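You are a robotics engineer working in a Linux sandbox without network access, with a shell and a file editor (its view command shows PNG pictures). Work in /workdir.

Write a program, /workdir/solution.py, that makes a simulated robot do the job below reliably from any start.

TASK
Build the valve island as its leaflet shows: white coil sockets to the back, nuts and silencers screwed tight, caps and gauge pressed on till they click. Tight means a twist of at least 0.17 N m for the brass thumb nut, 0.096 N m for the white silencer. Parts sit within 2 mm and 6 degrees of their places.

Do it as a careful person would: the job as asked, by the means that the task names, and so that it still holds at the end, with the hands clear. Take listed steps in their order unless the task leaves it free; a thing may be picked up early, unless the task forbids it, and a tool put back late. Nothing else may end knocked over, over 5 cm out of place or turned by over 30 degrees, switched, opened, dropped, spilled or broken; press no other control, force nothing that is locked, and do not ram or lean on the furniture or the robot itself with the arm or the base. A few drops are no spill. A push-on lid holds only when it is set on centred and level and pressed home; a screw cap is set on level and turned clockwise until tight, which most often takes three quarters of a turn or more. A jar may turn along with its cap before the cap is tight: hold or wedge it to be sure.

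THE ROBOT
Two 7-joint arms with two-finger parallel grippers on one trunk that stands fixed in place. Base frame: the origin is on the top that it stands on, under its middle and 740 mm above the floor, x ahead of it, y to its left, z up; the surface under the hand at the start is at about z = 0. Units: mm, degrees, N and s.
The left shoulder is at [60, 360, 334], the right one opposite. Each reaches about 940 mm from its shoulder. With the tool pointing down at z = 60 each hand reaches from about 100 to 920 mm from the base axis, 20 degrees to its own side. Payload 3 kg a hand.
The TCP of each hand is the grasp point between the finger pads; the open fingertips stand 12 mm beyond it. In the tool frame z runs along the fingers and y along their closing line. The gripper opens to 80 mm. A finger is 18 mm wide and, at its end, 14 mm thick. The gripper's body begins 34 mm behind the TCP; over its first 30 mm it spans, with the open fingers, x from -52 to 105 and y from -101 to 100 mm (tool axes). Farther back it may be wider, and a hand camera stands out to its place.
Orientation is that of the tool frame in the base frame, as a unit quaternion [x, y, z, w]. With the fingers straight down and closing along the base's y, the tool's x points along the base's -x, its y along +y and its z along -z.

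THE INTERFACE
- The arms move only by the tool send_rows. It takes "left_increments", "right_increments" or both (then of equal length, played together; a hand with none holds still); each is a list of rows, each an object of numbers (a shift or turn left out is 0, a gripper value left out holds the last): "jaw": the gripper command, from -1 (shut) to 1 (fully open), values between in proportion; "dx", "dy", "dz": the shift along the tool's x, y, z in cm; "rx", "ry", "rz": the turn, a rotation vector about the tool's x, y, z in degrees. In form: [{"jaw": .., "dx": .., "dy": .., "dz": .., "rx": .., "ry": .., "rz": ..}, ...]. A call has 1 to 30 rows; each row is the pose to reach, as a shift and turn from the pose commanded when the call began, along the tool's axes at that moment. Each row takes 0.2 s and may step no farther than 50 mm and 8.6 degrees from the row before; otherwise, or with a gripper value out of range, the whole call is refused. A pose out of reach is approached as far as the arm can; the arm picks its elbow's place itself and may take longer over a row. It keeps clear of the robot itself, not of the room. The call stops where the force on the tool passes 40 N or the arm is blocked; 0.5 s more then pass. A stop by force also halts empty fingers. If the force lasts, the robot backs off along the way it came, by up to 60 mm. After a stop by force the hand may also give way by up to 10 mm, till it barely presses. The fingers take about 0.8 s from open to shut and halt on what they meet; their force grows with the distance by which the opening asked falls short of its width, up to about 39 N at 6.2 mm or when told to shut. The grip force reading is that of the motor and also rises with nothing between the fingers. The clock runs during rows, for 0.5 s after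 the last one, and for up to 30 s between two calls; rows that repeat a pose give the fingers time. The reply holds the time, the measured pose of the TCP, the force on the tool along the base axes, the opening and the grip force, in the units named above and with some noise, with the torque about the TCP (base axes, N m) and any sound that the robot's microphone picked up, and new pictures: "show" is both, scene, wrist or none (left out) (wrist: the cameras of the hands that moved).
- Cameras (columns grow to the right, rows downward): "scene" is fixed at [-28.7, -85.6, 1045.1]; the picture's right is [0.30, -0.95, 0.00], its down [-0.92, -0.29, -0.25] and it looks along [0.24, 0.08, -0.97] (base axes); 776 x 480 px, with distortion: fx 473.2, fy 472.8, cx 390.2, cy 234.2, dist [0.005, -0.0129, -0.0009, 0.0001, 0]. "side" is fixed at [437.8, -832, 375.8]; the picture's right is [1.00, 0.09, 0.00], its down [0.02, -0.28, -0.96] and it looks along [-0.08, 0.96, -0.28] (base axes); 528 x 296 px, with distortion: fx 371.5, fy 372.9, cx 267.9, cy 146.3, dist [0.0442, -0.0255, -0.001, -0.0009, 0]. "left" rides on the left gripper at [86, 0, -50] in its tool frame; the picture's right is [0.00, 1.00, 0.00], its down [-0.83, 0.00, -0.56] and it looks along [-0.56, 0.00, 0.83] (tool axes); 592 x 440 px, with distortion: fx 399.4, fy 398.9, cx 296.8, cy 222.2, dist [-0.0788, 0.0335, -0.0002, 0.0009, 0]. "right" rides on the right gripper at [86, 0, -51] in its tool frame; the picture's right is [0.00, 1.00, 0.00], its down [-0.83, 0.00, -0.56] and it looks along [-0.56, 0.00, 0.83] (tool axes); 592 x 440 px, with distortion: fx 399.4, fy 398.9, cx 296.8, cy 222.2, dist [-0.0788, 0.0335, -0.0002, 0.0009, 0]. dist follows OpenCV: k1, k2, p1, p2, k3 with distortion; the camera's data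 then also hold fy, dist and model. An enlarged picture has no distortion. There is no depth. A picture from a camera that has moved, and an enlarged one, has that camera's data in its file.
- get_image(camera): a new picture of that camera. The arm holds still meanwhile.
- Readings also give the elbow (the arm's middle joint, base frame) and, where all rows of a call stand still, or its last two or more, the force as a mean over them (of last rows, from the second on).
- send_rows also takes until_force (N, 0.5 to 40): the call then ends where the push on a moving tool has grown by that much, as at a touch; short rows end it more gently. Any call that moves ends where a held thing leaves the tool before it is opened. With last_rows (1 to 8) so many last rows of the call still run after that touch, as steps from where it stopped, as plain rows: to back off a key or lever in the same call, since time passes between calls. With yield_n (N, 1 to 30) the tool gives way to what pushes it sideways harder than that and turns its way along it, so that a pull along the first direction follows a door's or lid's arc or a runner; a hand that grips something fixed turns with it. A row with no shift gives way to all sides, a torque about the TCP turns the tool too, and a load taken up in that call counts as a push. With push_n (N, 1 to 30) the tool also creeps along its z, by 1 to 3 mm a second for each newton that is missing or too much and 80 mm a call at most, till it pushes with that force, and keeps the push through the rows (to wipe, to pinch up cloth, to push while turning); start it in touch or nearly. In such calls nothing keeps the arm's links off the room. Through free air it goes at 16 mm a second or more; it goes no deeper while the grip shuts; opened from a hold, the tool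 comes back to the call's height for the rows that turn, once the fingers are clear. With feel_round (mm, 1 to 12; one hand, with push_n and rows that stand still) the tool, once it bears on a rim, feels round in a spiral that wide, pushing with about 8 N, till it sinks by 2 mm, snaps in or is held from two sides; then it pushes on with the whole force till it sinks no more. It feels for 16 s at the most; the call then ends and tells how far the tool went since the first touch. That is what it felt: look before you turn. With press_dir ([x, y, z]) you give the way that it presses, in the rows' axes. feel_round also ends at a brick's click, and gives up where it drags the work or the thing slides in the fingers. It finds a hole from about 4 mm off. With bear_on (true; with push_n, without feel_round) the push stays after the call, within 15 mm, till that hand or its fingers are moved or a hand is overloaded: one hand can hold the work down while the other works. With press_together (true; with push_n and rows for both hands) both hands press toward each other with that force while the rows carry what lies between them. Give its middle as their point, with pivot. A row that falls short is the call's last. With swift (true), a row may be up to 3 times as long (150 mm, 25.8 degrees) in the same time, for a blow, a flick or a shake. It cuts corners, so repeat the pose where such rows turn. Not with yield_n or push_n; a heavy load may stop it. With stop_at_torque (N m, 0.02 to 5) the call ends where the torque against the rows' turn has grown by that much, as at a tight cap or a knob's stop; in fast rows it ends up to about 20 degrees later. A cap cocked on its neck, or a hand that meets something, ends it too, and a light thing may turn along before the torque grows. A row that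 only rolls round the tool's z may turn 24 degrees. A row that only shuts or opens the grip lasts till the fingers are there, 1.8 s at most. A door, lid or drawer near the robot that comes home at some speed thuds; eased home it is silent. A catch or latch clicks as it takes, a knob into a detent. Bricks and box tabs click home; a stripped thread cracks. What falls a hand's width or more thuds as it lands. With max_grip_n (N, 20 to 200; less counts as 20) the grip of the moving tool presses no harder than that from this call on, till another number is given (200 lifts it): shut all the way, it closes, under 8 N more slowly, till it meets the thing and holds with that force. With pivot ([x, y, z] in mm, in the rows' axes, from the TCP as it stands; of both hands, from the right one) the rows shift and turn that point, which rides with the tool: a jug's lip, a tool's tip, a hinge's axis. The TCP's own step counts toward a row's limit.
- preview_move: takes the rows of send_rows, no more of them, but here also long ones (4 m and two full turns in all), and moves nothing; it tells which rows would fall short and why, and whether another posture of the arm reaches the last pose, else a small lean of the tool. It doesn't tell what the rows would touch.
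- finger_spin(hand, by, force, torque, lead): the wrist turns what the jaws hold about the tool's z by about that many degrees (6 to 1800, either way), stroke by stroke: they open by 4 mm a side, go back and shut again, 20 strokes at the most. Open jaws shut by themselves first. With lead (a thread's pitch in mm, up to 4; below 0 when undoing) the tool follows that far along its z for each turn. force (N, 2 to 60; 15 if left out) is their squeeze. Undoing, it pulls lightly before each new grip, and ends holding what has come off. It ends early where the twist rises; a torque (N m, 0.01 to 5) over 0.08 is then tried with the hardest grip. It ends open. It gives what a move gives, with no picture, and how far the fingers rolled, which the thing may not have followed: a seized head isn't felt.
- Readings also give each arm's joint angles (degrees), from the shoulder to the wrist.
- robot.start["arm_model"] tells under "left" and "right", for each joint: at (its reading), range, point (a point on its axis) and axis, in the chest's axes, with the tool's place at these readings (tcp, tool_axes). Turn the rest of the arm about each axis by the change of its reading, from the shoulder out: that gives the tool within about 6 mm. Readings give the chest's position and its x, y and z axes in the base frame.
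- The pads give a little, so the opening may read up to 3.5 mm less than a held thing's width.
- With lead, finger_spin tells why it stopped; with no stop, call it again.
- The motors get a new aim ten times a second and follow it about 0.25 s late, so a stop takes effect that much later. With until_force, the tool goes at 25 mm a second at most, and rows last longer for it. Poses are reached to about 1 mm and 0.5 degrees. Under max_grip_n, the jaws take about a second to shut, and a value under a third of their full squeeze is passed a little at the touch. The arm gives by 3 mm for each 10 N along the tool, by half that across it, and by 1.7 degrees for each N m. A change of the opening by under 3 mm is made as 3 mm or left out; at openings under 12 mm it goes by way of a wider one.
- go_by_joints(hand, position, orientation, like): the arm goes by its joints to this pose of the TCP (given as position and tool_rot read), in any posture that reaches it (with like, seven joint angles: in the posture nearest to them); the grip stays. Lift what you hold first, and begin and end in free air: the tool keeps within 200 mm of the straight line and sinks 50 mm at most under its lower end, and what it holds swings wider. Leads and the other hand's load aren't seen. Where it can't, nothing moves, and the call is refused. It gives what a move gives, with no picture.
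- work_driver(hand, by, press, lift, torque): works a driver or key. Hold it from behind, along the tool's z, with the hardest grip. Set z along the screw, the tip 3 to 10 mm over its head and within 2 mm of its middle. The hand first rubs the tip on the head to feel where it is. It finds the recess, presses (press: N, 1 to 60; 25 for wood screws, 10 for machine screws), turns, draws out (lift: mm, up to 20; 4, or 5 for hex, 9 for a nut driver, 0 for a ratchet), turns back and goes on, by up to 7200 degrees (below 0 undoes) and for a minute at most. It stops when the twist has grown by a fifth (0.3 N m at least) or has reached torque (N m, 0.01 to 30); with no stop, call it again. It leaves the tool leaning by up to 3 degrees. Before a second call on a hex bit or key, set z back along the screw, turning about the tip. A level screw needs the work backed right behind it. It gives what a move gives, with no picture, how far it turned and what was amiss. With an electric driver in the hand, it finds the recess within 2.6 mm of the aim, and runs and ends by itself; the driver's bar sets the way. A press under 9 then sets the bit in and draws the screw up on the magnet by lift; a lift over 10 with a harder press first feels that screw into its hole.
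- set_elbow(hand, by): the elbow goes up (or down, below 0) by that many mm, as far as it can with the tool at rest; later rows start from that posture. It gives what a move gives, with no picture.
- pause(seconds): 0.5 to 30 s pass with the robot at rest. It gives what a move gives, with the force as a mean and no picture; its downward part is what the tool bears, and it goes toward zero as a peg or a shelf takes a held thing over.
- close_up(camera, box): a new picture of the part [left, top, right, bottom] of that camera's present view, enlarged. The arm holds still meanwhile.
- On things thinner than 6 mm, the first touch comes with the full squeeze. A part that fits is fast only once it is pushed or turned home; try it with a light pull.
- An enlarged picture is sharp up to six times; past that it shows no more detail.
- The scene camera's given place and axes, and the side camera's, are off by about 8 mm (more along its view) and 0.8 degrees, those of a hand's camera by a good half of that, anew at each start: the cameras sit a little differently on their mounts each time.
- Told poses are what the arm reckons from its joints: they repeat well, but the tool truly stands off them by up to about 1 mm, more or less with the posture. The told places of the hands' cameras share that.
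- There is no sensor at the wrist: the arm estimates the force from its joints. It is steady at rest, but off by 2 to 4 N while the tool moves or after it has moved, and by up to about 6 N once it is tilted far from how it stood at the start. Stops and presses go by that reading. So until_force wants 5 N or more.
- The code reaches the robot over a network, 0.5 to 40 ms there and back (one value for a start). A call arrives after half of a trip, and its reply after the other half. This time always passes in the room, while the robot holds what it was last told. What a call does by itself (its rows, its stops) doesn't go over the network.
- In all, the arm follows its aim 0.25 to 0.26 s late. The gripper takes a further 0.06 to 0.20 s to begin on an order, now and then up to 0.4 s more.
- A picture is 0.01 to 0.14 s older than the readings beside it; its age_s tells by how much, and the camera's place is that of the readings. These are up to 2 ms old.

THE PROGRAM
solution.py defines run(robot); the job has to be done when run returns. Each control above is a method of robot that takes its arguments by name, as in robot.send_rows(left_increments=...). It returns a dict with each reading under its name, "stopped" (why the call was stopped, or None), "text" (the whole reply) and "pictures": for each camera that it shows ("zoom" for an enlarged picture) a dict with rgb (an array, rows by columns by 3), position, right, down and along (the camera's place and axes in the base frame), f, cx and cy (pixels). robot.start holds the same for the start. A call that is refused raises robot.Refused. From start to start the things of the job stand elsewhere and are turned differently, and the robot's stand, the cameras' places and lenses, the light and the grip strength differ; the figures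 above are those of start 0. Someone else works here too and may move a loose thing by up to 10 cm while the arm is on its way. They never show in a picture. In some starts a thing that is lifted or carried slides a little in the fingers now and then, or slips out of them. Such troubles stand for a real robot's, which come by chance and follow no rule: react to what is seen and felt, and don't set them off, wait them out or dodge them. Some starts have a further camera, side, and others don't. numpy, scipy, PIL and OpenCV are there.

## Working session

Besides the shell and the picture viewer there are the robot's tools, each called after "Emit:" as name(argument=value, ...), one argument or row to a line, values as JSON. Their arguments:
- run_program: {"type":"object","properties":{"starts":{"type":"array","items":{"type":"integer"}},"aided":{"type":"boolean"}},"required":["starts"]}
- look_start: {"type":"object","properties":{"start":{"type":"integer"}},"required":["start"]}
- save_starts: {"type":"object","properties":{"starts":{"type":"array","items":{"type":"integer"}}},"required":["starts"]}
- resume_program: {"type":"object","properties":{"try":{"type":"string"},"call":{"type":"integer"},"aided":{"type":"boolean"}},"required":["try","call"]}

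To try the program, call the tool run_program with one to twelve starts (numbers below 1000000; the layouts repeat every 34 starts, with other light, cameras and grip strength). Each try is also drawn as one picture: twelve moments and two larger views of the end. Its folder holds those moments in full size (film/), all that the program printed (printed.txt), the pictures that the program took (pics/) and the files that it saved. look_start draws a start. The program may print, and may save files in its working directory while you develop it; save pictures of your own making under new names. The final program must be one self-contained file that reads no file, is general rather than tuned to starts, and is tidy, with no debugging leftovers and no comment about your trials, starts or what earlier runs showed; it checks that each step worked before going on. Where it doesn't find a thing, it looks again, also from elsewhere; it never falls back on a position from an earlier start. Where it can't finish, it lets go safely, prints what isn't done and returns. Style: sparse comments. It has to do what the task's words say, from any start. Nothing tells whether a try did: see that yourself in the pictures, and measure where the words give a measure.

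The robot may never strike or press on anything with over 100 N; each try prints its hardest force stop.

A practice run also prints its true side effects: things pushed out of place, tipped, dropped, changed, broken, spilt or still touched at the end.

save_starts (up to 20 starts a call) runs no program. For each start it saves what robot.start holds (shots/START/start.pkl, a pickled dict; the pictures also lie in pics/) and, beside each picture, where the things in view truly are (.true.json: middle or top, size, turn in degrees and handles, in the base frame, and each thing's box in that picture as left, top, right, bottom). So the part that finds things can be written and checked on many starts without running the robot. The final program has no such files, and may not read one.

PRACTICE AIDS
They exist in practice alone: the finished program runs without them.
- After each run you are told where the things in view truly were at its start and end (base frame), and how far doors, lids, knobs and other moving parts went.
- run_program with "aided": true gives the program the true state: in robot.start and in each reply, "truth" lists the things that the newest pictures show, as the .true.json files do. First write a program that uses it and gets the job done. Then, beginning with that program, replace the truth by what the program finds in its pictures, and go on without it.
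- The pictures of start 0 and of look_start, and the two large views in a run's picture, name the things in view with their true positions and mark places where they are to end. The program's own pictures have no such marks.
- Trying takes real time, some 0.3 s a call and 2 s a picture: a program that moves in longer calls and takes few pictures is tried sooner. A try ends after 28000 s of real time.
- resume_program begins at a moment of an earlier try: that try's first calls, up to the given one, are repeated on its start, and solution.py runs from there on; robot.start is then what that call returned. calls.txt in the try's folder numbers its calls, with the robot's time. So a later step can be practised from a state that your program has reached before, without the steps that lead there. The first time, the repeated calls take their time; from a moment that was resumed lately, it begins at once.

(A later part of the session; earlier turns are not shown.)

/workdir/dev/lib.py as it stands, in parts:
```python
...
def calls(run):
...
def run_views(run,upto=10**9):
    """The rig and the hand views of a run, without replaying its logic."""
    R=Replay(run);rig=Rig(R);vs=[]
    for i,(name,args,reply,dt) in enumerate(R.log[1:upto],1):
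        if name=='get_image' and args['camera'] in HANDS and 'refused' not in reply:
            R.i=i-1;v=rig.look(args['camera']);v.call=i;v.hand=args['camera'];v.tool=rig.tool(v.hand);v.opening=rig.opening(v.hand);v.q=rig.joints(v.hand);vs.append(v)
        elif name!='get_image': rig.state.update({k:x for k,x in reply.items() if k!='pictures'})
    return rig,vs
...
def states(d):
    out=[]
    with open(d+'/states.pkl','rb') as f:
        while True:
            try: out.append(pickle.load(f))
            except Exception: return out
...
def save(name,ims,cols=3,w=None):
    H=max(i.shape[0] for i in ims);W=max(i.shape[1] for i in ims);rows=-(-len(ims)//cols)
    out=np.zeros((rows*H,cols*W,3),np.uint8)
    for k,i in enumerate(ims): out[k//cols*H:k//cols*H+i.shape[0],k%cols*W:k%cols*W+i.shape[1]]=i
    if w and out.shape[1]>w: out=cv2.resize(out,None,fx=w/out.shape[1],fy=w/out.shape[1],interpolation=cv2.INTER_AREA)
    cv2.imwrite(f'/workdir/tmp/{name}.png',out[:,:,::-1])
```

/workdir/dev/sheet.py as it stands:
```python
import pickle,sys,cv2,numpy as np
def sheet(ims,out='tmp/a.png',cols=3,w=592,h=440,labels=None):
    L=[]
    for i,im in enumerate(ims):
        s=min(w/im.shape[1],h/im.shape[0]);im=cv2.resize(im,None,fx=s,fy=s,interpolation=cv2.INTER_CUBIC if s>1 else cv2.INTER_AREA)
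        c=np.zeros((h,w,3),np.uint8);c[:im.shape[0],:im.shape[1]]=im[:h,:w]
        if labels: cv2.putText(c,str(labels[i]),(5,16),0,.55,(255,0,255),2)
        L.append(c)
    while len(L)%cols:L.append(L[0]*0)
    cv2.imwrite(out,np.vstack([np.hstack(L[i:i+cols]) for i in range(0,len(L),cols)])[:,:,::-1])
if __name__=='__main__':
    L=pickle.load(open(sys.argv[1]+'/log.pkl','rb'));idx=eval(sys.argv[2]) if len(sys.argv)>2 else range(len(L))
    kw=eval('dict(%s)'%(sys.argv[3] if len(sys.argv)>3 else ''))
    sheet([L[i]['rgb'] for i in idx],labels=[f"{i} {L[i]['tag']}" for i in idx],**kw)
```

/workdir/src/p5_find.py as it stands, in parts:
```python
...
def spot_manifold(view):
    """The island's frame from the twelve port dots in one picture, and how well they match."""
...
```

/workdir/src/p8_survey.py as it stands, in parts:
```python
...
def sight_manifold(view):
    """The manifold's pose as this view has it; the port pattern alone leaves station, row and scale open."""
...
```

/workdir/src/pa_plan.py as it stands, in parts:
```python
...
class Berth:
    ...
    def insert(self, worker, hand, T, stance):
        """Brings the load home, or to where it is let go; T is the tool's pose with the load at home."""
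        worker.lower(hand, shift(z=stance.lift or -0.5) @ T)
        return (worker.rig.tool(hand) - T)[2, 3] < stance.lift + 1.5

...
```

```bash
cd /workdir && cat src/pb_work.py src/pc_job.py dev/logwrap.py dev/lib.py
```

```text
# ---------------------------------------------------------------- handling the parts

TOUCH = 9.0


class Worker:
    def __init__(self, finder):
        self.finder, self.room, self.rig = finder, finder.room, finder.rig
        self.planner, self.hold = Planner(self.room), None

    def rise(self, hand, least=0.0):
        T, load = self.rig.tool(hand), self.room.loads[hand]
        hang = T[2, 3] - apply(T @ load[1], load[0].shape.corners)[:, 2].min() if load else 0.0
        high = self.room.overhead(T, hang, least)
        if high[2, 3] > T[2, 3] + 3:
            self.rig.glide(hand, shift(z=3) @ T, high)

    def lower(self, hand, *goals, force=TOUCH):
        """Goes gently through the goals; gives how far above the last one the tool was stopped."""
        self.rig.glide(hand, *goals, step=2.5, until_force=force)
        return (self.rig.tool(hand) - goals[-1])[2, 3]

    def go_over(self, hand, stance):
        self.room.park(other(hand))
        try:
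            self.room.travel(hand, stance.q_high, stance.high)
            self.check_load(hand)
            if not self.rig.can_glide(hand, stance.T):
                raise Trouble("the arm cannot go down there")
        except Trouble:
            self.check_load(hand)
            self.planner.failed.append((hand, stance.T))
            raise

    def grips_load(self, hand):
        return -4.5 < self.rig.opening(hand) - self.hold[2] < 2.5

    def check_load(self, hand):
        load = self.room.loads[hand]
        if load and self.rig.opening(hand) < 2.5:
            part, self.room.loads[hand] = load[0], None
            part.T = self.rig.tool(hand) @ load[1]
            self.finder.lost.append(part)
            raise Trouble(f"the {part.name} slipped out of the fingers")

    def pick(self, plan):
        rig, room, hand, part, stance = self.rig, self.room, plan.hand, plan.part, plan.pick
        self.hold, before = plan.hold, part.T
        rig.jaws(hand, stance.opening)
        self.go_over(hand, stance)
        rig.glide(hand, shift(z=45) @ stance.T @ shift(z=-30))
        self.finder.confirm(rig.look(hand), part)
        T = part.T @ inv(before) @ stance.T
        if KINDS[part.name].period == ROUND and abs(before[2, 2]) > 0.97:
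            T = shift(*(part.T - before)[:3, 3]) @ stance.T
        fresh = self.planner.clearance(T, plan.hold[2], 1.0)
        if fresh is None:
            raise Trouble(f"no room for the fingers at the {part.name}")
        if fresh.opening != stance.opening:
            rig.jaws(hand, fresh.opening)
        if self.lower(hand, shift(z=40) @ fresh.T, fresh.T) > 2:
            self.planner.failed.append((hand, T))
            raise Trouble(f"the hand met something at the {part.name}")
        rig.jaws(hand, 0)
        if not self.grips_load(hand):
            rig.jaws(hand, fresh.opening)
            self.planner.failed.append((hand, T))
            raise Trouble(f"the {part.name} was not gripped")
        held = inv(rig.tool(hand)) @ part.T
        held[1, 3] -= apply(held, plan.hold[0])[1]
        room.loads[hand] = (part, held)
        room.replace([part], [])
        self.rise(hand, 40)
        self.check_load(hand)

    def aim(self, hand, berth, goal):
        """Looks at load and berth together; gives the tool's pose with the load at goal, and a stance for it."""
        part = self.room.loads[hand][0]
        view = self.rig.look(hand)
        held, score = self.finder.in_hand(view, hand, self.hold[1] is None)
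        self.room.loads[hand] = (part, held)
        drift = self.finder.drift(view, berth, [(part.shape, self.rig.tool(hand) @ held)])
        stance = self.planner.clearance(goal @ inv(held), self.hold[2], berth.drop + 1)
        if stance is None:
            raise Trouble(f"the {part.name} does not sit well in the fingers")
        return drift @ goal @ inv(held), stance

    def place(self, hand, berth):
        rig, room = self.rig, self.room
        part, held = room.loads[hand]
        self.planner.memo = {}
        _, goal, stance = self.planner.put(hand, held, self.hold[2], berth)
        if stance is None:
            raise Trouble(f"no way to set the {part.name} down")
        self.go_over(hand, stance)
        hover = shift(z=berth.entry + 12) @ goal @ inv(held)
        if rig.tool(hand)[2, 3] > hover[2, 3] + 25:
            rig.glide(hand, shift(z=20) @ hover)
        self.lower(hand, hover)
        for _ in range(3):
            self.check_load(hand)
            T, stance = self.aim(hand, berth, goal)
            self.lower(hand, shift(z=berth.entry + 3) @ T)
            if berth.insert(self, hand, T, stance):
                break
            rig.glide(hand, shift(z=berth.entry + 12) @ T, step=8)
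        else:
            raise Trouble(f"the {part.name} does not go in")
        rig.jaws(hand, stance.opening)
        part.T, room.loads[hand] = goal, None
        room.replace([], [part])
        berth.finish(self, hand, T, stance)
        rig.glide(hand, shift(z=45) @ T, shift(z=45) @ T @ shift(z=-30), step=12)
        return part

    def verify(self, hand, part, berth):
        view = self.rig.look(hand)
        drift = self.finder.drift(view, berth, [(part.shape, part.T)])
        spin = 0.01 if KINDS[part.name].period == ROUND else 4
        seen = self.finder.refit([view], Thing(part.name, drift @ part.T), (1, 1, 1, 2, 2, spin), aside=part)
        return untwist(inv(drift @ part.T) @ seen.T), seen.score

    def move(self, plan):
        self.pick(plan)
        part = self.place(plan.hand, plan.berth)
        self.verify(plan.hand, part, plan.berth)
        self.rise(plan.hand)
        return part

    def put_aside(self, hand):
        """Sets the load down wherever it can stand."""
        part, held = self.room.loads[hand]
        part.T = self.rig.tool(hand) @ held
        for berth in self.planner.rests(part):
            try:
                self.rise(hand)
                self.place(hand, berth)
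                return
            except Trouble:
                if self.room.loads[hand] is None:
                    return
        raise Trouble(f"no place to put the {part.name} down")

    def recover(self):
        for hand in HANDS:
            if self.room.loads[hand]:
                self.put_aside(hand)
            self.rise(hand)

    def choose(self, berth):
        """A plan for the handiest part of the berth's kind: to the berth, or else to a better place to take it."""
        planner = self.planner
        self.finder.find_lost()
        parts = [t for t in self.room.named(berth.name) if t.loose]
        if not parts:
            parts = [self.finder.search(berth.name)]
            if parts[0] is None:
                return None
        plans = [plan for part in parts if (plan := planner.plan(part, berth))]
        if plans:
            return min(plans, key=lambda plan: plan.cost)
        for part in parts:
            for rest in planner.rests(part):
                if plan := planner.plan(part, rest):
                    return plan
        return None

    def fit_part(self, berth):
        for _ in range(10):
            try:
                plan = self.choose(berth)
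                if plan is None:
                    return False
                part = self.move(plan)
                if plan.berth is berth:
                    part.fitted = True
                    return True
            except Trouble as trouble:
                print(f"{berth.name}: {trouble}")
                self.recover()
        return False


# ---------------------------------------------------------------- the job

class PressFit(Berth):
    def insert(self, worker, hand, T, stance):
        worker.lower(hand, shift(z=-12) @ T, force=7)
        worker.rig.call("pause", seconds=0.5)
        worker.lower(hand, shift(z=-12) @ worker.rig.tool(hand), force=30)
        worker.rig.call("pause", seconds=0.5)
        worker.rig.glide(hand, shift(z=6) @ worker.rig.tool(hand), step=2)
        return True


class Thread(Berth):
    def __init__(self, name, T, entry, sweep, torque, base):
        super().__init__(name, T, entry, 0.0, sweep, base=base)
        self.torque = torque

    def insert(self, worker, hand, T, stance):
        rig = worker.rig
        worker.lower(hand, T, force=7)
        rig.call("pause", seconds=0.5)
        for _ in range(12 if self.name == "silencer" else 4):
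            start = rig.tool(hand)
            reply = rig.call("finger_spin", hand=hand, by=self.sweep if self.name == "silencer" else 360, force=20,
                             torque=self.torque, lead=1.5)
            end = rig.tool(hand)
            rig.glide(hand, pose(end[:3, 3], start[:3, :3]))
            if _ % 3 == 0: rig.look(hand)
        return True


def leaflet_steps(room):
    island, base = room.island, room.named("manifold")[0]
    at = lambda u, v, z: island @ shift(u, v, z)
    valves = dict(zip(("blue valve", "red valve", "block", "green valve"), STATIONS))
    stems = [u for name, u in valves.items() if name != "block"]
    steps = [Berth("seal", at(u, 0, 0), 12, 7, base=base) for u in STATIONS]
    # The block has no stem to take it by, so it goes in while its neighbours' stems are not yet in the way.
    steps += [Berth(name, at(valves[name], 0, 5), 7, base=base) for name in sorted(valves, key="block".__ne__)]
    steps += [Berth("bar", at(0, STUDS[0][1], 37), 18.5, 3, base=base)]
    steps += [Thread("nut", at(*stud, 45), 10.5, 90, 0.25, base) for stud in STUDS]
    steps += [Berth("coil", at(u, STEM_BACK, 37), 37, 3, base=base) for u in stems]
    steps += [PressFit("cap", at(u, STEM_BACK, 65), 9, 0, base=base) for u in stems]
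    steps += [Thread("silencer", at(*port, 0), 8, 75, 0.14, base) for port in EXHAUSTS]
    return steps + [PressFit("gauge", at(*GAUGE_PORT, -10), 10, 0, base=base)]


def build(worker, steps):
    while steps and worker.fit_part(steps[0]):
        steps.pop(0)


def run(robot):
    room = Room(Rig(robot))
    survey = Survey(room)
    worker, steps = Worker(Finder(survey)), None
    try:
        survey.explore()
        worker.finder.take_stock()
        steps = leaflet_steps(room)
        build(worker, steps)
        for hand in HANDS:
            room.park(hand)
    except Trouble as trouble:
        print(f"Stopped: {trouble}")
    if steps is None or steps:
        print("Not done:", "everything" if steps is None else ", ".join(step.name for step in steps))


import pickle as _pickle, time as _time, traceback as _tb
_LOG = None
def _dbg(*a):
    with open("dbg.txt", "a") as f: print(_LOG.n if _LOG else "", *[np.round(x, 2) if isinstance(x, (float, np.ndarray)) else x for x in a], file=f)
class _Log:
    def __init__(s, robot):
        s.r, s.Refused, s.start, s.n = robot, robot.Refused, robot.start, 0
        s.f = open("calls.pkl", "wb"); s.put("start", {}, robot.start, 0)
    def put(s, name, args, reply, dt):
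        reply = dict(reply)
        if "pictures" in reply: reply["pictures"] = {c: {k: v for k, v in p.items() if k != "rgb"} for c, p in reply["pictures"].items()}
        _pickle.dump((name, args, reply, dt), s.f); s.f.flush()
    def __getattr__(s, name):
        def f(**k):
            t = _time.time(); s.n += 1
            try: r = getattr(s.r, name)(**k)
            except s.Refused as e:
                s.put(name, k, {"refused": str(e)}, _time.time() - t); raise
            s.put(name, k, r, _time.time() - t); return r
        return f
def _state(room):
    rig = room.rig
    th = lambda t: (t.name, t.T, t.score, t.fitted, [s.corners for s in t.shape.solids] if t.name == "strangers" else None)
    return dict(n=_LOG.n, island=room.island, things=[th(t) for t in room.things], loads={h: l and (th(l[0]), l[1]) for h, l in room.loads.items()},
                cams={h: (c.fix, c.mat, c.arm.errors) for h, c in rig.cameras.items()})
def _spy(cls, name, before=None, after=None):
    f = getattr(cls, name, None)
    if f is None: return
    def g(s, *a, **k):
        x = before(s, *a, **k) if before else None
        r = f(s, *a, **k)
        if after: after(s, r, x, *a, **k)
        return r
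    setattr(cls, name, g)
def _save(room, tag):
    with open("states.pkl", "ab") as f: _pickle.dump({**_state(room), "tag": tag}, f)
def _look(s, hand): _save(_ROOM[0], "look")
_ROOM = []
_spy(Room, "__init__", None, lambda s, r, x, rig: _ROOM.append(s))
_spy(Rig, "look", lambda s, hand: _ROOM[-1].island is not None and _save(_ROOM[-1], "look"))
_spy(Worker, "fit_part", lambda s, b: (_save(s.room, "step"), _dbg("STEP", b.name, "t", s.rig.state["time_s"])))
_spy(Worker, "move", lambda s, p: _dbg(" plan", p.hand, "at", p.part.centre.round(), "tilt", round(tilt_of(p.part.T)), "slant", round(tilt_of(p.pick.T @ DOWN)), round(tilt_of(p.place.T @ DOWN)), "w", p.hold[2], p.pick.opening, "lift", p.pick.lift, p.place.lift, "cost", p.cost, "to", p.berth.base.name if p.berth.base else p.berth.T[:3, 3].round()))
_spy(Finder, "confirm", lambda s, v, p: p.T, lambda s, r, x, v, p: _dbg("  confirm", untwist(inv(x) @ p.T)[[0, 1, 5]], p.score))
_spy(Finder, "in_hand", lambda s, v, h, *a: s.room.loads[h][1], lambda s, r, x, v, h, *a: _dbg("  in_hand", np.r_[apply(r[0], s.room.loads[h][0].shape.middle) - apply(x, s.room.loads[h][0].shape.middle), untwist(r[0] @ inv(x))[3:]], r[1], "op", s.rig.opening(h)))
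_spy(Finder, "drift", None, lambda s, r, x, v, b, *a: _dbg("  drift", untwist(inv(b.T) @ r @ b.T)))
_spy(Finder, "search", lambda s, *a, **k: _dbg(" search", *a), lambda s, r, x, *a, **k: _dbg(" found", *((r.centre.round(), round(tilt_of(r.T)), r.score) if r else [None])))
_spy(Worker, "verify", None, lambda s, r, x, *a: _dbg("  verify", *(r if isinstance(r, tuple) else [r])))
_spy(Worker, "lower", None, lambda s, r, x, *a, **k: s.rig.state["stopped"] and _dbg("  stop", r))
_spy(Trouble, "__init__", lambda s, *a: _dbg("  TROUBLE", *a))
_run = run
def run(robot):
    global _LOG
    t, c = _time.time(), _time.process_time()
    _LOG = _Log(robot)
    try: _run(_LOG)
    except Exception: print(_tb.format_exc()[-900:])
    print("wall", round(_time.time() - t), "cpu", round(_time.process_time() - c))
import os;os.environ['OMP_NUM_THREADS']=os.environ['OPENBLAS_NUM_THREADS']='1'
import sys,pickle,json,time,glob
sys.path.insert(0,'/workdir/dev')
for _f in sorted(glob.glob('/workdir/src/p*.py')): exec(compile(open(_f).read(),_f,'exec'))
from sheet import sheet
np.set_printoptions(precision=2,suppress=True,linewidth=200)
def start(s): return pickle.load(open(f'/workdir/shots/{s}/start.pkl','rb'))
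def things(s):
    seen={}
    for f in glob.glob(f'/workdir/shots/{s}/pics/*.true.json'):
        for t in json.load(open(f))['things']: seen[(t['name'],tuple(t['centre']))]=t
    return list(seen.values())
def arms(s=0):
    d=start(s);c=pose(d['chest position'],np.array(d['chest axes']).T)
    return {h:Arm(d['arm_model'][h],c) for h in HANDS}
def views_of(run,cams=None):
    cams=cams or {}
    out=[]
    for p in pickle.load(open(f'/workdir/runs/{run}/log.pkl','rb')):
        v=View(p,cams.setdefault(p['cam'],Camera()));v.p=p;out.append(v)
    return out
def overlay(view,items,z=4,pad=12,others=(),box=None):
    O=[Outline(view,s,T,[*others,*[x for x in items if x[1] is not T]]) for s,T in items]
    uv=np.vstack([o.uv for o in O]+[np.zeros((0,2))])
    if box is None:
        if len(uv)==0: return view.rgb
        lo=np.maximum(uv.min(0)-pad,0).astype(int);hi=np.minimum(uv.max(0)+pad,(view.width,view.height)).astype(int)
    else: lo,hi=np.array(box[:2]),np.array(box[2:])
    im=cv2.resize(view.rgb[lo[1]:hi[1],lo[0]:hi[0]],None,fx=z,fy=z,interpolation=cv2.INTER_CUBIC)
    for p in uv: cv2.circle(im,tuple((((p-lo+.5)*z-.5)*8).astype(int).tolist()),int(8*max(1,z/4)),(255,0,255),-1,cv2.LINE_AA,3)
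    return im
def calls(run):
    out=[]
    with open(f'/workdir/runs/{run}/calls.pkl','rb') as f:
        while True:
            try: out.append(pickle.load(f))
            except Exception: break
    files=sorted(glob.glob(f'/workdir/runs/{run}/pics/*.png'));used={}
    for name,args,reply,dt in out:
        for cam,p in reply.get('pictures',{}).items():
            mine=[x for x in files if x.endswith(f'_{cam}.png')]
            k=used.get(cam,0)
            while k<len(mine) and np.abs(np.array(json.load(open(mine[k][:-3]+'json'))['position'] if json.load(open(mine[k][:-3]+'json')).get('position') else p['position'])-p['position']).max()>.2: k+=1
            if k<len(mine): p['file']=mine[k]
            used[cam]=k+1
    return out
def loaded(reply):
    r=dict(reply)
    if 'pictures' in r: r['pictures']={c:{**p,'rgb':cv2.imread(p['file'])[:,:,::-1].copy()} for c,p in r['pictures'].items() if 'file' in p}
    return r
class Replay:
    """Feeds the logged replies back, whatever is asked, as long as the controls match."""
    class Refused(Exception): pass
    def __init__(s,run): s.log=calls(run);s.start=loaded(s.log[0][2]);s.i=0
    def __getattr__(s,name):
        def f(**k):
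            s.i+=1
            if s.i>=len(s.log) or s.log[s.i][0]!=name: raise EOFError(f'replay differs at {s.i}: {name}')
            if 'refused' in s.log[s.i][2]: raise s.Refused(s.log[s.i][2]['refused'])
            return loaded(s.log[s.i][2])
        return f
def run_views(run,upto=10**9):
    """The rig and the hand views of a run, without replaying its logic."""
    R=Replay(run);rig=Rig(R);vs=[]
    for i,(name,args,reply,dt) in enumerate(R.log[1:upto],1):
        if name=='get_image' and args['camera'] in HANDS and 'refused' not in reply:
            R.i=i-1;v=rig.look(args['camera']);v.call=i;v.hand=args['camera'];v.tool=rig.tool(v.hand);v.opening=rig.opening(v.hand);v.q=rig.joints(v.hand);vs.append(v)
        elif name!='get_image': rig.state.update({k:x for k,x in reply.items() if k!='pictures'})
    return rig,vs
def surveyed(run,upto=10**9):
    """A Survey as it stands after the cameras are settled, from a run's pictures."""
    import os
    rig,vs=run_views(run,upto);room=Room(rig);sv=Survey(room);f=f'/workdir/runs/{run}/sight.pkl'
    if os.path.exists(f): Ts=pickle.load(open(f,'rb'))
    else: Ts=[sight_manifold(v) for v in vs];pickle.dump(Ts,open(f,'wb'))
    sv.views=vs;sv.sightings=[(v,T) for v,T in zip(vs,Ts) if T is not None]
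    T=shift(*np.median([T[:3,3] for v,T in sv.sightings],0))@turn('z',-90)
    room.things=[Thing('manifold',T),Thing('fittings',T)];sv.set_island(T);sv.settle_cameras()
    return sv
def states(d):
    out=[]
    with open(d+'/states.pkl','rb') as f:
        while True:
            try: out.append(pickle.load(f))
            except Exception: return out
def restore(room,st):
    def th(name,T,score,fitted,solids):
        shape=None
        if solids: shape=Shape([Solid([(c[c[:,2]==z,:2],z) for z in np.unique(c[:,2])]) for c in solids],(),3.)
        t=Thing(name,T,score,shape);t.fitted=fitted;return t
    room.island=st['island'];room.table=room.island[2,3]-DECK;room.things=[th(*t) for t in st['things']];room.update()
    room.loads={h:l and (th(*l[0]),l[1]) for h,l in st['loads'].items()}
    for h,(fix,mat,err) in st['cams'].items(): c=room.rig.cameras[h];c.fix,c.mat,c.arm.errors=fix,mat,err
class Past:
    """A logged run: at(n) gives the room as it stood at picture call n, with that view."""
    def __init__(s,run):
        s.R=Replay(run);s.S=states(f'/workdir/runs/{run}');s.rig=Rig(s.R);s.room=Room(s.rig);s.sv=Survey(s.room);s.F=Finder(s.sv)
        s.pics=[i for i,c in enumerate(s.R.log) if c[0]=='get_image']
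    def at(s,n):
        s.rig.state=dict(s.R.start)
        for name,args,reply,dt in s.R.log[1:n+1]: s.rig.state.update({k:x for k,x in reply.items() if k!='pictures'})
        st=[x for x in s.S if x['n']<n or (x['n']==n and x['tag']=='step')];restore(s.room,st[-1])
        if s.R.log[n][0]=='get_image':
            s.R.i=n-1;h=s.R.log[n][1]['camera'];v=Rig.look(s.rig,h);v.hand=h;v.call=n;return v
def save(name,ims,cols=3,w=None):
    H=max(i.shape[0] for i in ims);W=max(i.shape[1] for i in ims);rows=-(-len(ims)//cols)
    out=np.zeros((rows*H,cols*W,3),np.uint8)
    for k,i in enumerate(ims): out[k//cols*H:k//cols*H+i.shape[0],k%cols*W:k%cols*W+i.shape[1]]=i
    if w and out.shape[1]>w: out=cv2.resize(out,None,fx=w/out.shape[1],fy=w/out.shape[1],interpolation=cv2.INTER_AREA)
    cv2.imwrite(f'/workdir/tmp/{name}.png',out[:,:,::-1])
```

```bash
cd /workdir && cat dev/mock.py dev/t6.py dev/ed.py dev/times.py; for s in 1 2 17; do echo == $s; cat runs/007_start$s/dbg.txt | cut -c1-150 | head -40; done
```

```text
"""Kinematic stand-in for the robot with a flat-shaded renderer, for catching logic errors offline."""
from lib import *
RGB={None:(150,150,140),'black':(40,40,37),'white':(190,188,175),'orange':(184,103,47),'red':(136,48,40),'green':(49,106,69),'blue':(50,80,127),'brass':(135,100,45),'yellow':(169,137,32)}
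ALIAS={'orange seal plate':'seal','black blanking block':'block','clamp bar':'bar','solenoid coil':'coil','brass thumb nut':'nut','yellow coil cap':'cap'}
def truth_pose(t):
    n=ALIAS.get(t['name'],t['name']);R=turn('z',t['yaw'])
    return n,shift(*t['centre'])@R@shift(*-SHAPES[n].middle)
def faces(solid):
    if not hasattr(solid,'F'):
        solid.F=[]
        for p in solid.planes:
            c=solid.corners[abs(solid.corners@p[:3]+p[3])<2e-3];c=np.unique(c.round(4),axis=0)
            if len(c)<3: continue
            a=unit(c[0]-c.mean(0));b=np.cross(p[:3],a);d=c-c.mean(0);solid.F.append((c[np.argsort(np.arctan2(d@b,d@a))],p[:3]))
    return solid.F
def render(view,items,island,rng):
    K=2;H,W=view.height*K,view.width*K
    if not hasattr(view.camera,'rays'):
        g=np.stack(np.meshgrid((np.arange(W)+.5)/K-.5,(np.arange(H)+.5)/K-.5),-1).reshape(-1,1,2)
        xy=cv2.undistortPoints((g-view.centre)/view.focal,np.eye(3),view.dist).reshape(H,W,2);view.camera.rays=np.dstack([xy,np.ones((H,W))]).astype(np.float32)
    F=view.frame;r=view.camera.rays@F[:3,:3].T.astype(np.float32);eye=F[:3,3]
    z=np.where(r[...,2]<-1e-3,-eye[2]/np.minimum(r[...,2],-1e-3),1e4).astype(np.float32)
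    B=inv(island);p=(r*z[...,None]+eye.astype(np.float32))@B[:2,:3].T.astype(np.float32)+B[:2,3].astype(np.float32)
    im=np.empty((H,W,3),np.float32);im[:]=(150,145,125)
    im[(abs(p[...,0])<405)&(p[...,1]>-115)&(p[...,1]<420)]=(78,86,88);im[(p[...,0]>425)&(p[...,1]>-115)&(p[...,1]<420)]=(90,100,68)
    def poly(X,n,col,bias=0):
        if (apply(inv(F),X)[:,2]<8).any() or n@(eye-X[0])<=0: return
        X=np.vstack([np.linspace(a,b,int(np.linalg.norm(b-a)/15)+1,endpoint=False) for a,b in zip(X,np.roll(X,-1,0))])
        uv=(view.project(X)+.5)*K-.5;lo=np.maximum(np.floor(uv.min(0)),0).astype(int);hi=np.minimum(np.ceil(uv.max(0))+1,(W,H)).astype(int)
        if (hi<=lo).any(): return
        m=np.zeros((hi[1]-lo[1],hi[0]-lo[0]),np.uint8);cv2.fillPoly(m,[((uv-lo)*16).round().astype(np.int32)],1,shift=4)
        S=np.s_[lo[1]:hi[1],lo[0]:hi[0]];d=(n@(X[0]-eye))/np.minimum(r[S]@n.astype(np.float32),-1e-4)-bias
        m=(m>0)&(d<z[S]);z[S][m]=d[m];im[S][m]=col
    for name,shape,T in items:
        c=apply(T,shape.middle)
        if shape.radius<60 and not view.inside(view.project(c),-150): continue
        for s in shape.solids:
            col=np.array(RGB[s.colour]if name not in('leaflet','finger','rack') else {'leaflet':(200,198,185),'finger':(45,42,40),'rack':(120,120,110)}[name],float)
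            for c,n in faces(s):
                n=T[:3,:3]@n;poly(apply(T,c),n,col*(.72+.28*n[2]+.12*n[1]+.06*n[0]))
        h=shape.edges[shape.edge_tones==1]
        for k in range(0,len(h)-15,16): poly(apply(T,h[k:k+16,0]),T[:3,:3]@h[k,2],(14,14,14),.6)
    im=cv2.GaussianBlur(cv2.resize(im,(view.width,view.height),interpolation=cv2.INTER_AREA),(0,0),.7)
    return np.clip(im+rng.normal(0,1.5,im.shape),0,255).astype(np.uint8)
class Mock:
    class Refused(Exception): pass
    def __init__(s,n,extra=None):
        s.start=start(n);s.A=arms(n);s.rng=np.random.default_rng(n);s.t=0;s.n=0;s.pics=0
        s.q={h:np.array(s.start[h+'_joint angles']) for h in HANDS};s.T={h:s.A[h].tools(s.q[h])[0] for h in HANDS};s.op=dict.fromkeys(HANDS,80.);s.held=dict.fromkeys(HANDS)
        M=pickle.load(open('/workdir/tmp/Ms.pkl','rb'))[n] if n!=4 else shift(290,420,0)
        s.M=shift(*M[:2,3],28)@turn('z',-90);s.things=[Thing('manifold',s.M),Thing('fittings',s.M),Thing('leaflet',s.M@shift(0,215,-28)),Thing('leaflet',s.M@shift(691,213,-28))]
        s.things+=[Thing(*truth_pose(t)) for t in things(n)]
        S=[t for t in s.things if t.name=='seal'];s.things.append(Thing('rack',shift(*np.mean([t.T[:2,3] for t in S],0),0)@turn('z',yaw_of(S[0].T))))
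        def free(name,R,box):
            for i in range(999):
                t=Thing(name,s.M@shift(s.rng.uniform(*box[:2]),s.rng.uniform(*box[2:]),-28)@turn('z',s.rng.uniform(-30,30) if name=='holder' else s.rng.uniform(0,360))@R);t.T=resting(t.shape,t.T,0)
                if t.T[0,3]>110 and all(o.shape.depth(apply(inv(o.T)@t.T,t.shape.cloud)).min()>4 for o in s.things): s.things.append(t);return t
        H=free('holder',np.eye(4),(200,300,60,190));free('gauge',np.eye(4),(250,400,-100,280))
        for i in range(3-sum(t.name=='cap' for t in s.things)): free('cap',np.eye(4),(0,400,-150,200))
        free('silencer',KINDS['silencer'].fallen[0],(-100,250,-150,190))
        if n%2: free('silencer',KINDS['silencer'].fallen[0],(-100,250,-150,190))
        else: s.things.append(Thing('silencer',H.T@shift(z=15)))
        s.cam={}
        for h in HANDS:
            v=View(s.start['pictures'][h],Camera());v.camera.fix=twist(s.rng.normal(0,1,6)*(4,4,4,.4,.4,.4))
            T=pose(s.start[h+'_position'],Rotation.from_quat(s.start[h+'_tool_rot']).as_matrix());s.cam[h]=(v,inv(T)@v.told)
        s.hits=[]
    def reply(s,dt=0,stopped=None,**k):
        s.t+=dt;s.n+=1;r=dict(time_s=s.t,stopped=stopped,text='',pictures={},**k)
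        for h in HANDS:
            r.update({h+'_position':s.T[h][:3,3].tolist(),h+'_tool_rot':Rotation.from_matrix(s.T[h][:3,:3]).as_quat().tolist(),h+'_joint angles':s.q[h].tolist(),h+'_opening':s.op[h],h+'_gripper_force':40. if s.held[h] else 0.,h+'_wrist_force':[0,0,0],h+'_wrist_torque':[0,0,0]})
        return r
    def put(s,h,T,like):
        q=s.A[h].postures(T,1.,.2)
        if not len(q): return False
        s.q[h]=q[np.argmin(np.linalg.norm(q-like,axis=1))];s.T[h]=T
        if s.held[h]: s.held[h][0].T=T@s.held[h][1]
        return True
    def go_by_joints(s,hand,position,orientation,like):
        q=s.q[hand]
        if not s.put(hand,pose(position,Rotation.from_quat(orientation).as_matrix()),np.array(like)): raise s.Refused('no posture')
        return s.reply(.8+abs(q-s.q[hand]).max()/50)
    def preview_move(s,**k): return {'text':''}
    def get_image(s,camera):
        v,m=s.cam[camera];v.told=s.T[camera]@m;v.locate();s.pics+=1
        items=[(t.name,t.shape,t.T) for t in s.things]+[('finger',SHAPES['finger'],s.T[camera]@turn('z',a)@shift(y=s.op[camera]/2+1)) for a in(0,180)]
        p=dict(s.start['pictures'][camera]);p.update(rgb=render(v,items,s.M,s.rng),position=v.told[:3,3],right=v.told[:3,0],down=v.told[:3,1],along=v.told[:3,2])
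        r=s.reply();r['pictures']={camera:p};return r
    def pause(s,seconds): return s.reply(seconds)
    def hit(s,h,what):
        T=s.T[h];B=np.vstack([finger_boxes(s.op[h]+1.5),BODY])
        for t in s.things:
            if s.held[h] and t is s.held[h][0]: continue
            if np.linalg.norm(t.centre-T[:3,3])>t.shape.radius+300: continue
            p=apply(inv(T)@t.T,t.shape.cloud)
            for i,b in enumerate(B):
                if (np.maximum(b[::2]-p,p-b[1::2]).max(1)<-.5).any(): s.hits.append((s.n,what,t.name,i));return
    def grip(s,h,w):
        T=s.T[h]
        if s.held[h] and w>s.op[h]:
            t=s.held[h][0];s.held[h]=None
            if tilt_of(t.T)<6:
                lv=[z for z in (0,15,28,33,65,73,93) if -13<t.T[2,3]-z<8]
                t.T=shift(*t.T[:2,3],min(lv,key=lambda z:abs(t.T[2,3]-z-(5 if t.name=='seal' else 1))) if lv else t.T[2,3])@turn('z',yaw_of(t.T))
            else: t.T=resting(t.shape,t.T,0)
        elif not s.held[h] and w<s.op[h]:
            for t in s.things:
                if t.name not in KINDS: continue
                p=apply(inv(T)@t.T,t.shape.cloud);p=p[(abs(p[:,0])<9)&(p[:,2]<12)&(p[:,2]>-8)&(abs(p[:,1])<s.op[h]/2+1)]
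                if len(p) and np.ptp(p[:,1])>w:
                    s.held[h]=(t,shift(y=-(p[:,1].max()+p[:,1].min())/2)@inv(T)@t.T);w=np.ptp(p[:,1])-.8;break
        s.op[h]=w
    def send_rows(s,left_increments=None,right_increments=None,**k):
        h,rows=('left',left_increments) if left_increments else ('right',right_increments);T0=s.T[h];assert len(rows)<=30
        last=np.zeros(6)
        for i,r in enumerate(rows):
            v=np.array([r.get(x,0) for x in ROW_KEYS])*(10,10,10,1,1,1);d=untwist(inv(twist(last))@twist(v));last=v
            if np.linalg.norm(d[:3])>50 or np.linalg.norm(d[3:])>(24.01 if np.linalg.norm(d[:5])<1e-6 else 8.6): raise s.Refused('row too long')
            if (i%5==4 or i==len(rows)-1) and v.any():
                if not s.put(h,T0@twist(v),s.q[h]): s.hits.append((s.n,'short'))
            if 'jaw' in r: s.grip(h,40*(r['jaw']+1))
        s.hit(h,'rows');return s.reply(.2*len(rows)+.5)
    def finger_spin(s,hand,by,**k):
        if s.held[hand]: s.grip(hand,s.op[hand]+8)
        r=s.reply(3);r['text']='tight';return r
"""Whole program on the mock."""
from mock import *
os.makedirs('/workdir/tmp/m',exist_ok=True)
exec(compile(open('/workdir/dev/logwrap.py').read(),'logwrap','exec'))
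for n in eval(sys.argv[1]):
    d=f'/workdir/tmp/m/{n}';os.makedirs(d,exist_ok=True);os.chdir(d);os.system('rm -f dbg.txt states.pkl')
    m=Mock(n);run(m);print(n,'calls',m.n,'pics',m.pics,'t',round(m.t),'hits',m.hits[:8],flush=True)
def sub(p,a,b,n=1):
    p=p if '/' in p else [f for f in __import__('glob').glob('/workdir/src/p*.py') if f.split('/')[-1].startswith(p)][0]
    s=open(p).read();assert s.count(a)>=1,(p,a);open(p,'w').write(s.replace(a,b) if n==0 else s.replace(a,b,n))
def between(p,a,b,new):
    p=p if '/' in p else [f for f in __import__('glob').glob('/workdir/src/p*.py') if f.split('/')[-1].startswith(p)][0]
    s=open(p).read();i=s.index(a);j=s.index(b,i+1) if b else len(s);open(p,'w').write(s[:i]+new+s[j:])
from lib import *
for r in sys.argv[1:]:
    L=calls(r);d={}
    for n,a,rep,dt in L: d.setdefault(n,[]).append(dt)
    print(r,{k:(len(v),round(np.median(v),1),round(sum(v))) for k,v in d.items()})
== 1
62  search red valve [575.09 306.03  33.69]
107  found None
107  search block [ 660.98 -432.57   15.19]
125  found [ 296. -131.   15.] 0 0.68
125 STEP seal t 193.9
125  plan right at [316. 216.  16.] tilt 0 slant 0 0 w 52 66 lift 0.0 3.0 cost 5.93 to manifold
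133   confirm [-0.39 -0.05  0.05] 0.9
141   in_hand [ 1.95 -0.4   0.33 -0.13  5.66  0.08] 0.27 op 51.1
141   drift [-0.12 -0.51  0.23 -0.   -0.01  0.08]
143   stop 11.16
145   in_hand [ 1.46  0.21  0.14 -0.18 -4.44  0.12] 0.62 op 51.1
145   drift [ 0.09 -0.34 -0.05 -0.01 -0.01  0.02]
147   stop 12.14
149   in_hand [-0.33  0.07  0.04 -0.01 -0.06  0.  ] 0.63 op 51.1
149   drift [ 0.19 -0.27  0.2  -0.01 -0.01  0.04]
151   stop 11.96
152   TROUBLE the seal does not go in
153   TROUBLE no way to set the seal down
153   TROUBLE no way to set the seal down
153   TROUBLE no way to set the seal down
153   TROUBLE no way to set the seal down
153   TROUBLE no way to set the seal down
153   TROUBLE no way to set the seal down
153   TROUBLE no place to put the seal down
== 2
57  search block [651.56 -93.04  16.66]
75  found [637. -84.  17.] 0 0.67
75 STEP seal t 124.5
75  plan right at [395. 344.  17.] tilt 0 slant 0 0 w 52 66 lift 0.0 3.0 cost 8.85 to manifold
84   confirm [-0.19 -1.51  0.06] 0.96
93   in_hand [ 0.65  0.51  0.02  0.55 -0.2  -0.32] 0.77 op 51.6
93   drift [ 0.07  0.31 -0.11 -0.   -0.01 -0.01]
98   drift [-0.05  0.29  0.09 -0.   -0.   -0.  ]
98   verify [-0.17 -0.24 -0.11  0.11  0.39 -0.49] 0.96
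99 STEP seal t 165.6
99  plan left at [397. 500.  17.] tilt 0 slant 20 20 w 52 66 lift 0.0 6.0 cost 15.89 to manifold
106   confirm [-0.05 -0.62  0.15] 0.94
114   in_hand [ 1.37 -0.15  0.08  0.27 -1.37 -0.2 ] 0.36 op 51.6
114   drift [ 0.35  0.08 -0.05  0.01  0.01 -0.06]
116   stop 7.47
118   in_hand [-0.06  0.25 -0.    0.13  0.46 -0.09] 0.32 op 51.6
118   drift [ 0.36  0.02 -0.1  -0.01  0.01 -0.08]
120   stop 7.38
122   in_hand [ 0.08  0.08  0.02  0.04  0.62 -0.03] 0.35 op 51.6
122   drift [ 0.39  0.19 -0.11 -0.01  0.01 -0.08]
124   stop 7.35
125   TROUBLE the seal does not go in
126   TROUBLE no way to set the seal down
126   TROUBLE no way to set the seal down
126   TROUBLE no way to set the seal down
126   TROUBLE no way to set the seal down
126   TROUBLE no way to set the seal down
126   TROUBLE no way to set the seal down
126   TROUBLE no place to put the seal down
== 17
20   TROUBLE the left camera could not be set up on the manifold
```

```bash
cd /workdir && python3 dev/times.py 007_start1 007_start2 007_start6 007_start18 007_start20; for s in 6 18 20; do echo == $s; cat runs/007_start$s/dbg.txt | cut -c1-130 | uniq | head -40; done; cat > /tmp/a.py <<'E'
import sys;sys.path.insert(0,'/workdir/dev')
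from lib import *
L=calls('007_start17')
for i,(n,a,r,dt) in enumerate(L): print(i,n,a.get('hand',a.get('camera','')),np.round(a.get('position',[]),0),r.get('refused','')[:150],r.get('stopped'))
E
python3 /tmp/a.py
```

```text
007_start1 {'start': (1, np.float64(0.0), 0), 'go_by_joints': (93, np.float64(1.4), 153), 'get_image': (41, np.float64(2.0), 733), 'send_rows': (17, np.float64(1.5), 29), 'preview_move': (2, np.float64(0.1), 0)}
007_start2 {'start': (1, np.float64(0.0), 0), 'go_by_joints': (62, np.float64(1.5), 99), 'get_image': (31, np.float64(15.2), 666), 'send_rows': (29, np.float64(1.7), 52), 'preview_move': (4, np.float64(0.1), 1)}
007_start6 {'start': (1, np.float64(0.0), 0), 'go_by_joints': (173, np.float64(1.3), 266), 'get_image': (76, np.float64(1.6), 942), 'send_rows': (50, np.float64(1.6), 79), 'preview_move': (8, np.float64(0.1), 2)}
007_start18 {'start': (1, np.float64(0.0), 0), 'go_by_joints': (49, np.float64(1.7), 93), 'get_image': (26, np.float64(2.5), 373), 'send_rows': (30, np.float64(1.7), 61), 'preview_move': (5, np.float64(0.7), 2)}
007_start20 {'start': (1, np.float64(0.0), 0), 'go_by_joints': (111, np.float64(1.4), 173), 'get_image': (49, np.float64(1.5), 744), 'send_rows': (45, np.float64(1.4), 71), 'preview_move': (7, np.float64(0.1), 1)}
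== 6
58  search block [ 245.89 -460.58   16.49]
115  found None
115 STEP seal t 179.3
115  plan right at [275. 270.  17.] tilt 0 slant 0 0 w 52 66 lift 0.0 3.0 cost 6.74 to manifold
121   confirm [-0.32  0.49 -0.03] 0.97
129   in_hand [-0.55  0.43 -0.12  0.47 -0.33 -0.25] 0.83 op 51.5
129   drift [-0.16 -0.38 -0.19  0.   -0.   -0.01]
134   drift [-0.25 -0.42 -0.02 -0.    0.   -0.02]
134   verify [ 0.1  -0.28 -0.4   0.11 -0.06  0.4 ] 0.92
135 STEP seal t 209.5
135  plan right at [269. 218.  17.] tilt 0 slant 10 10 w 52 66 lift 0.0 5.0 cost 11.81 to manifold
141   confirm [ 0.57 -0.39 -0.04] 0.97
149   in_hand [-0.23  0.46 -0.26  0.85 -0.25 -0.48] 0.91 op 51.5
149   drift [-0.24 -0.24 -0.15  0.    0.   -0.04]
154   drift [ 0.01 -0.06 -0.06  0.   -0.   -0.04]
154   verify [ 0.29 -0.18 -0.25 -0.04  0.24 -0.2 ] 0.97
155 STEP seal t 243.1
155  plan right at [280. 321.  17.] tilt 0 slant 10 10 w 52 66 lift 0.0 5.0 cost 12.8 to manifold
158   TROUBLE go_by_joints was refused: it found no way there; nothing moved
158  plan right at [280. 321.  17.] tilt 0 slant 10 10 w 52 66 lift 0.0 5.0 cost 14.08 to manifold
163   confirm [ 0.57 -0.18  0.13] 0.99
171   in_hand [-0.06  0.49 -0.14 -0.8  -0.31  0.47] 0.91 op 51.5
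171   drift [-0.17 -0.26 -0.15 -0.01  0.01  0.06]
176   drift [ 0.08 -0.09  0.09  0.   -0.   -0.01]
176   verify [-0.55 -0.09 -0.27 -0.14  0.44  0.19] 0.96
177 STEP seal t 280.7
177  plan right at [285. 373.  17.] tilt 0 slant 10 10 w 52 66 lift 0.0 5.0 cost 12.45 to manifold
183   confirm [-0.21 -0.1  -0.08] 0.95
192   in_hand [ 0.36  0.69 -0.04 -0.9  -0.47  0.52] 0.76 op 51.5
192   drift [-0.2  -0.17 -0.37 -0.01  0.01  0.01]
197   drift [-0.12  0.38 -0.13  0.   -0.01  0.01]
197   verify [-0.37  0.29 -0.24 -0.07  0.33  0.29] 0.97
198 STEP block t 313.5
198  search block
292   TROUBLE go_by_joints was refused: it found no way there; nothing moved
300  found None
== 18
58 STEP seal t 86.9
58  plan right at [271. 193.  17.] tilt 0 slant 0 0 w 52 66 lift 0.0 3.0 cost 6.18 to manifold
64   confirm [-0.03 -0.26  0.07] 0.92
73   in_hand [-1.27  0.77 -0.11 -0.09  0.04  0.06] 0.31 op 51.5
73   drift [ 0.66  0.31 -0.34 -0.01 -0.02 -0.06]
78   drift [ 0.65 -0.18 -0.35 -0.01 -0.01 -0.03]
78   verify [-0.04 -0.08 -0.28  0.01  0.12  0.48] 0.98
79 STEP seal t 130.4
79  plan right at [279. 245.  17.] tilt 0 slant 10 10 w 52 66 lift 0.0 5.0 cost 10.51 to manifold
85   confirm [-0.21  0.86 -0.02] 0.96
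93   in_hand [ 0.01 -0.42  0.13 -0.58 -0.25  0.37] 0.61 op 51.5
93   drift [ 0.16  0.02 -0.25  0.01 -0.01 -0.04]
98   drift [ 0.03  0.14 -0.11  0.   -0.01 -0.1 ]
98   verify [ 0.28  0.09 -0.24  0.26 -0.53  1.01] 0.94
99 STEP seal t 163.3
99  plan right at [286. 296.  17.] tilt 0 slant 10 10 w 52 66 lift 0.0 5.0 cost 12.5 to manifold
102   TROUBLE go_by_joints was refused: it found no way there; nothing moved
102  plan right at [286. 296.  17.] tilt 0 slant 10 10 w 52 66 lift 0.0 5.0 cost 13.8 to manifold
107   confirm [ 0.84 -0.48  0.01] 0.97
110   TROUBLE no way to set the seal down
110   TROUBLE no place to put the seal down
== 20
60  search cap [151.72   2.89   6.29]
64  found [152.   2.   6.] 0 0.55
64  search nut [ 184.21 -204.71    6.79]
71  found [ 183. -205.    7.] 0 0.75
71  search gauge [ 525.63 -306.52   17.49]
121  found None
121  search coil [ 309.84 -330.39   13.29]
127  found [ 309. -330.   13.] 0 0.82
127 STEP seal t 208.4
127  plan right at [287. 252.  16.] tilt 0 slant 0 0 w 52 66 lift 0.0 3.0 cost 6.83 to manifold
135   confirm [0.07 0.85 0.15] 0.95
143   in_hand [-1.11 -0.29 -0.06 -0.4   0.5   0.27] 0.49 op 51.5
143   drift [-0.04 -0.47 -0.26  0.01 -0.01  0.13]
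148   drift [-0.34  0.09  0.01  0.   -0.01  0.05]
148   verify [-0.29 -0.26 -0.5  -0.12 -0.11 -0.19] 0.96
149 STEP seal t 245.7
149  plan right at [285. 304.  16.] tilt 0 slant 10 10 w 52 66 lift 0.0 5.0 cost 11.17 to manifold
152   TROUBLE go_by_joints was refused: it found no way there; nothing moved
152  plan right at [285. 304.  16.] tilt 0 slant 10 10 w 52 66 lift 0.0 5.0 cost 12.93 to manifold
157   confirm [0.82 0.86 0.03] 0.94
166   in_hand [ 1.71 -0.17  0.38 -0.06  0.75  0.04] 0.53 op 51.5
166   drift [ 0.28 -0.03 -0.01 -0.    0.01 -0.02]
171   drift [-0.46 -0.23  0.15  0.    0.01 -0.05]
171   verify [-0.43 -0.11 -0.71 -0.03  0.84  0.04] 0.91
172 STEP seal t 286.1
172  plan right at [282. 356.  16.] tilt 0 slant 10 10 w 52 66 lift 0.0 5.0 cost 14.11 to manifold
175   TROUBLE go_by_joints was refused: it found no way there; nothing moved
175  plan right at [282. 356.  16.] tilt 0 slant 10 10 w 52 66 lift 0.0 5.0 cost 15.0 to manifold
180   confirm [-0.26 -0.22 -0.41] 0.9
189   in_hand [ 2.2  -0.01  0.34 -0.24  0.53  0.21] 0.48 op 51.5
189   drift [ 0.25  0.11 -0.   -0.    0.01  0.08]
194   drift [-0.   -0.03  0.09 -0.    0.01 -0.03]
194   verify [-0.36 -0.26 -0.7   0.43  0.84  0.22] 0.91
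195 STEP seal t 324.9
195  plan right at [280. 408.  16.] tilt 0 slant 0 0 w 52 66 lift 0.0 3.0 cost 13.05 to manifold
198   TROUBLE go_by_joints was refused: it found no way there; nothing moved
198  plan right at [280. 408.  16.] tilt 0 slant 10 10 w 52 66 lift 0.0 5.0 cost 13.9 to manifold
200   TROUBLE go_by_joints was refused: it found no way there; nothing moved
200  plan left at [280. 408.  16.] tilt 0 slant 10 10 w 52 66 lift 0.0 5.0 cost 17.8 to manifold
208   confirm [-0.37 -1.48 -0.09] 0.95
0 start  []  None
1 go_by_joints right [ 535. -280.  475.]  None
2 go_by_joints right [ 330. -450.  500.]  None
3 go_by_joints left [416. 258. 268.]  None
4 go_by_joints left [294.  89. 147.]  None
5 get_image left []  None
6 go_by_joints left [328.  73. 203.]  None
7 go_by_joints left [376. 140. 154.]  None
8 get_image left []  None
9 go_by_joints left [320.  98. 197.]  None
10 go_by_joints left [296. 148. 147.]  None
11 get_image left []  None
12 go_by_joints left [296.  77. 193.]  None
13 get_image left []  None
14 go_by_joints left [307.  92. 199.]  None
15 go_by_joints left [319. 106. 198.]  None
16 go_by_joints left [337. 120. 193.]  None
17 get_image left []  None
18 go_by_joints left [301.  79. 178.]  None
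19 go_by_joints left [286.  90. 147.]  None
20 get_image left []  None
```

```bash
cd /workdir && cat > /tmp/a.py <<'E'
import sys;sys.path.insert(0,'/workdir/dev')
from lib import *
for run in ('007_start6','007_start20'):
    L=calls(run);print([ (round(dt)) for n,a,r,dt in L if n=='get_image'])
rig,vs=run_views('007_start17')
ims=[]
for v in vs:
    sc,G=spot_manifold(v);T=sight_manifold(v);print(v.call,round(sc,2),G[:3,3],None if T is None else T[:3,3]);ims.append(v.rgb)
st=states('/workdir/runs/007_start17');print(st[0]['island'][:3,3])
save('a',ims,3,1300)
E
python3 /tmp/a.py
```

```text
[42, 28, 139, 48, 1, 30, 19, 35, 2, 1, 2, 17, 16, 1, 1, 27, 19, 2, 1, 64, 1, 19, 2, 96, 22, 1, 1, 1, 1, 1, 1, 1, 1, 1, 14, 1, 1, 15, 15, 1, 1, 15, 16, 1, 1, 1, 1, 1, 1, 1, 13, 1, 15, 16, 14, 15, 1, 1, 14, 1, 15, 1, 14, 15, 14, 1, 1, 1, 1, 16, 1, 2, 16, 14, 1, 12]
[14, 41, 28, 141, 2, 1, 62, 17, 2, 1, 2, 35, 26, 1, 1, 16, 25, 1, 1, 2, 1, 18, 61, 1, 20, 1, 95, 23, 16, 1, 1, 1, 1, 15, 1, 1, 1, 1, 16, 17, 1, 1, 1, 14, 1, 1, 1, 1, 12]
5 0.38 [283. 190.  28.] None
8 0.36 [290. 193.  28.] None
11 0.35 [284. 195.  28.] None
13 0.4 [295. 130.  28.] None
17 0.41 [291. 130.  28.] [290.53 130.64  12.74]
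20 0.33 [282. 191.  28.] None
[294.61 118.77  28.  ]
```

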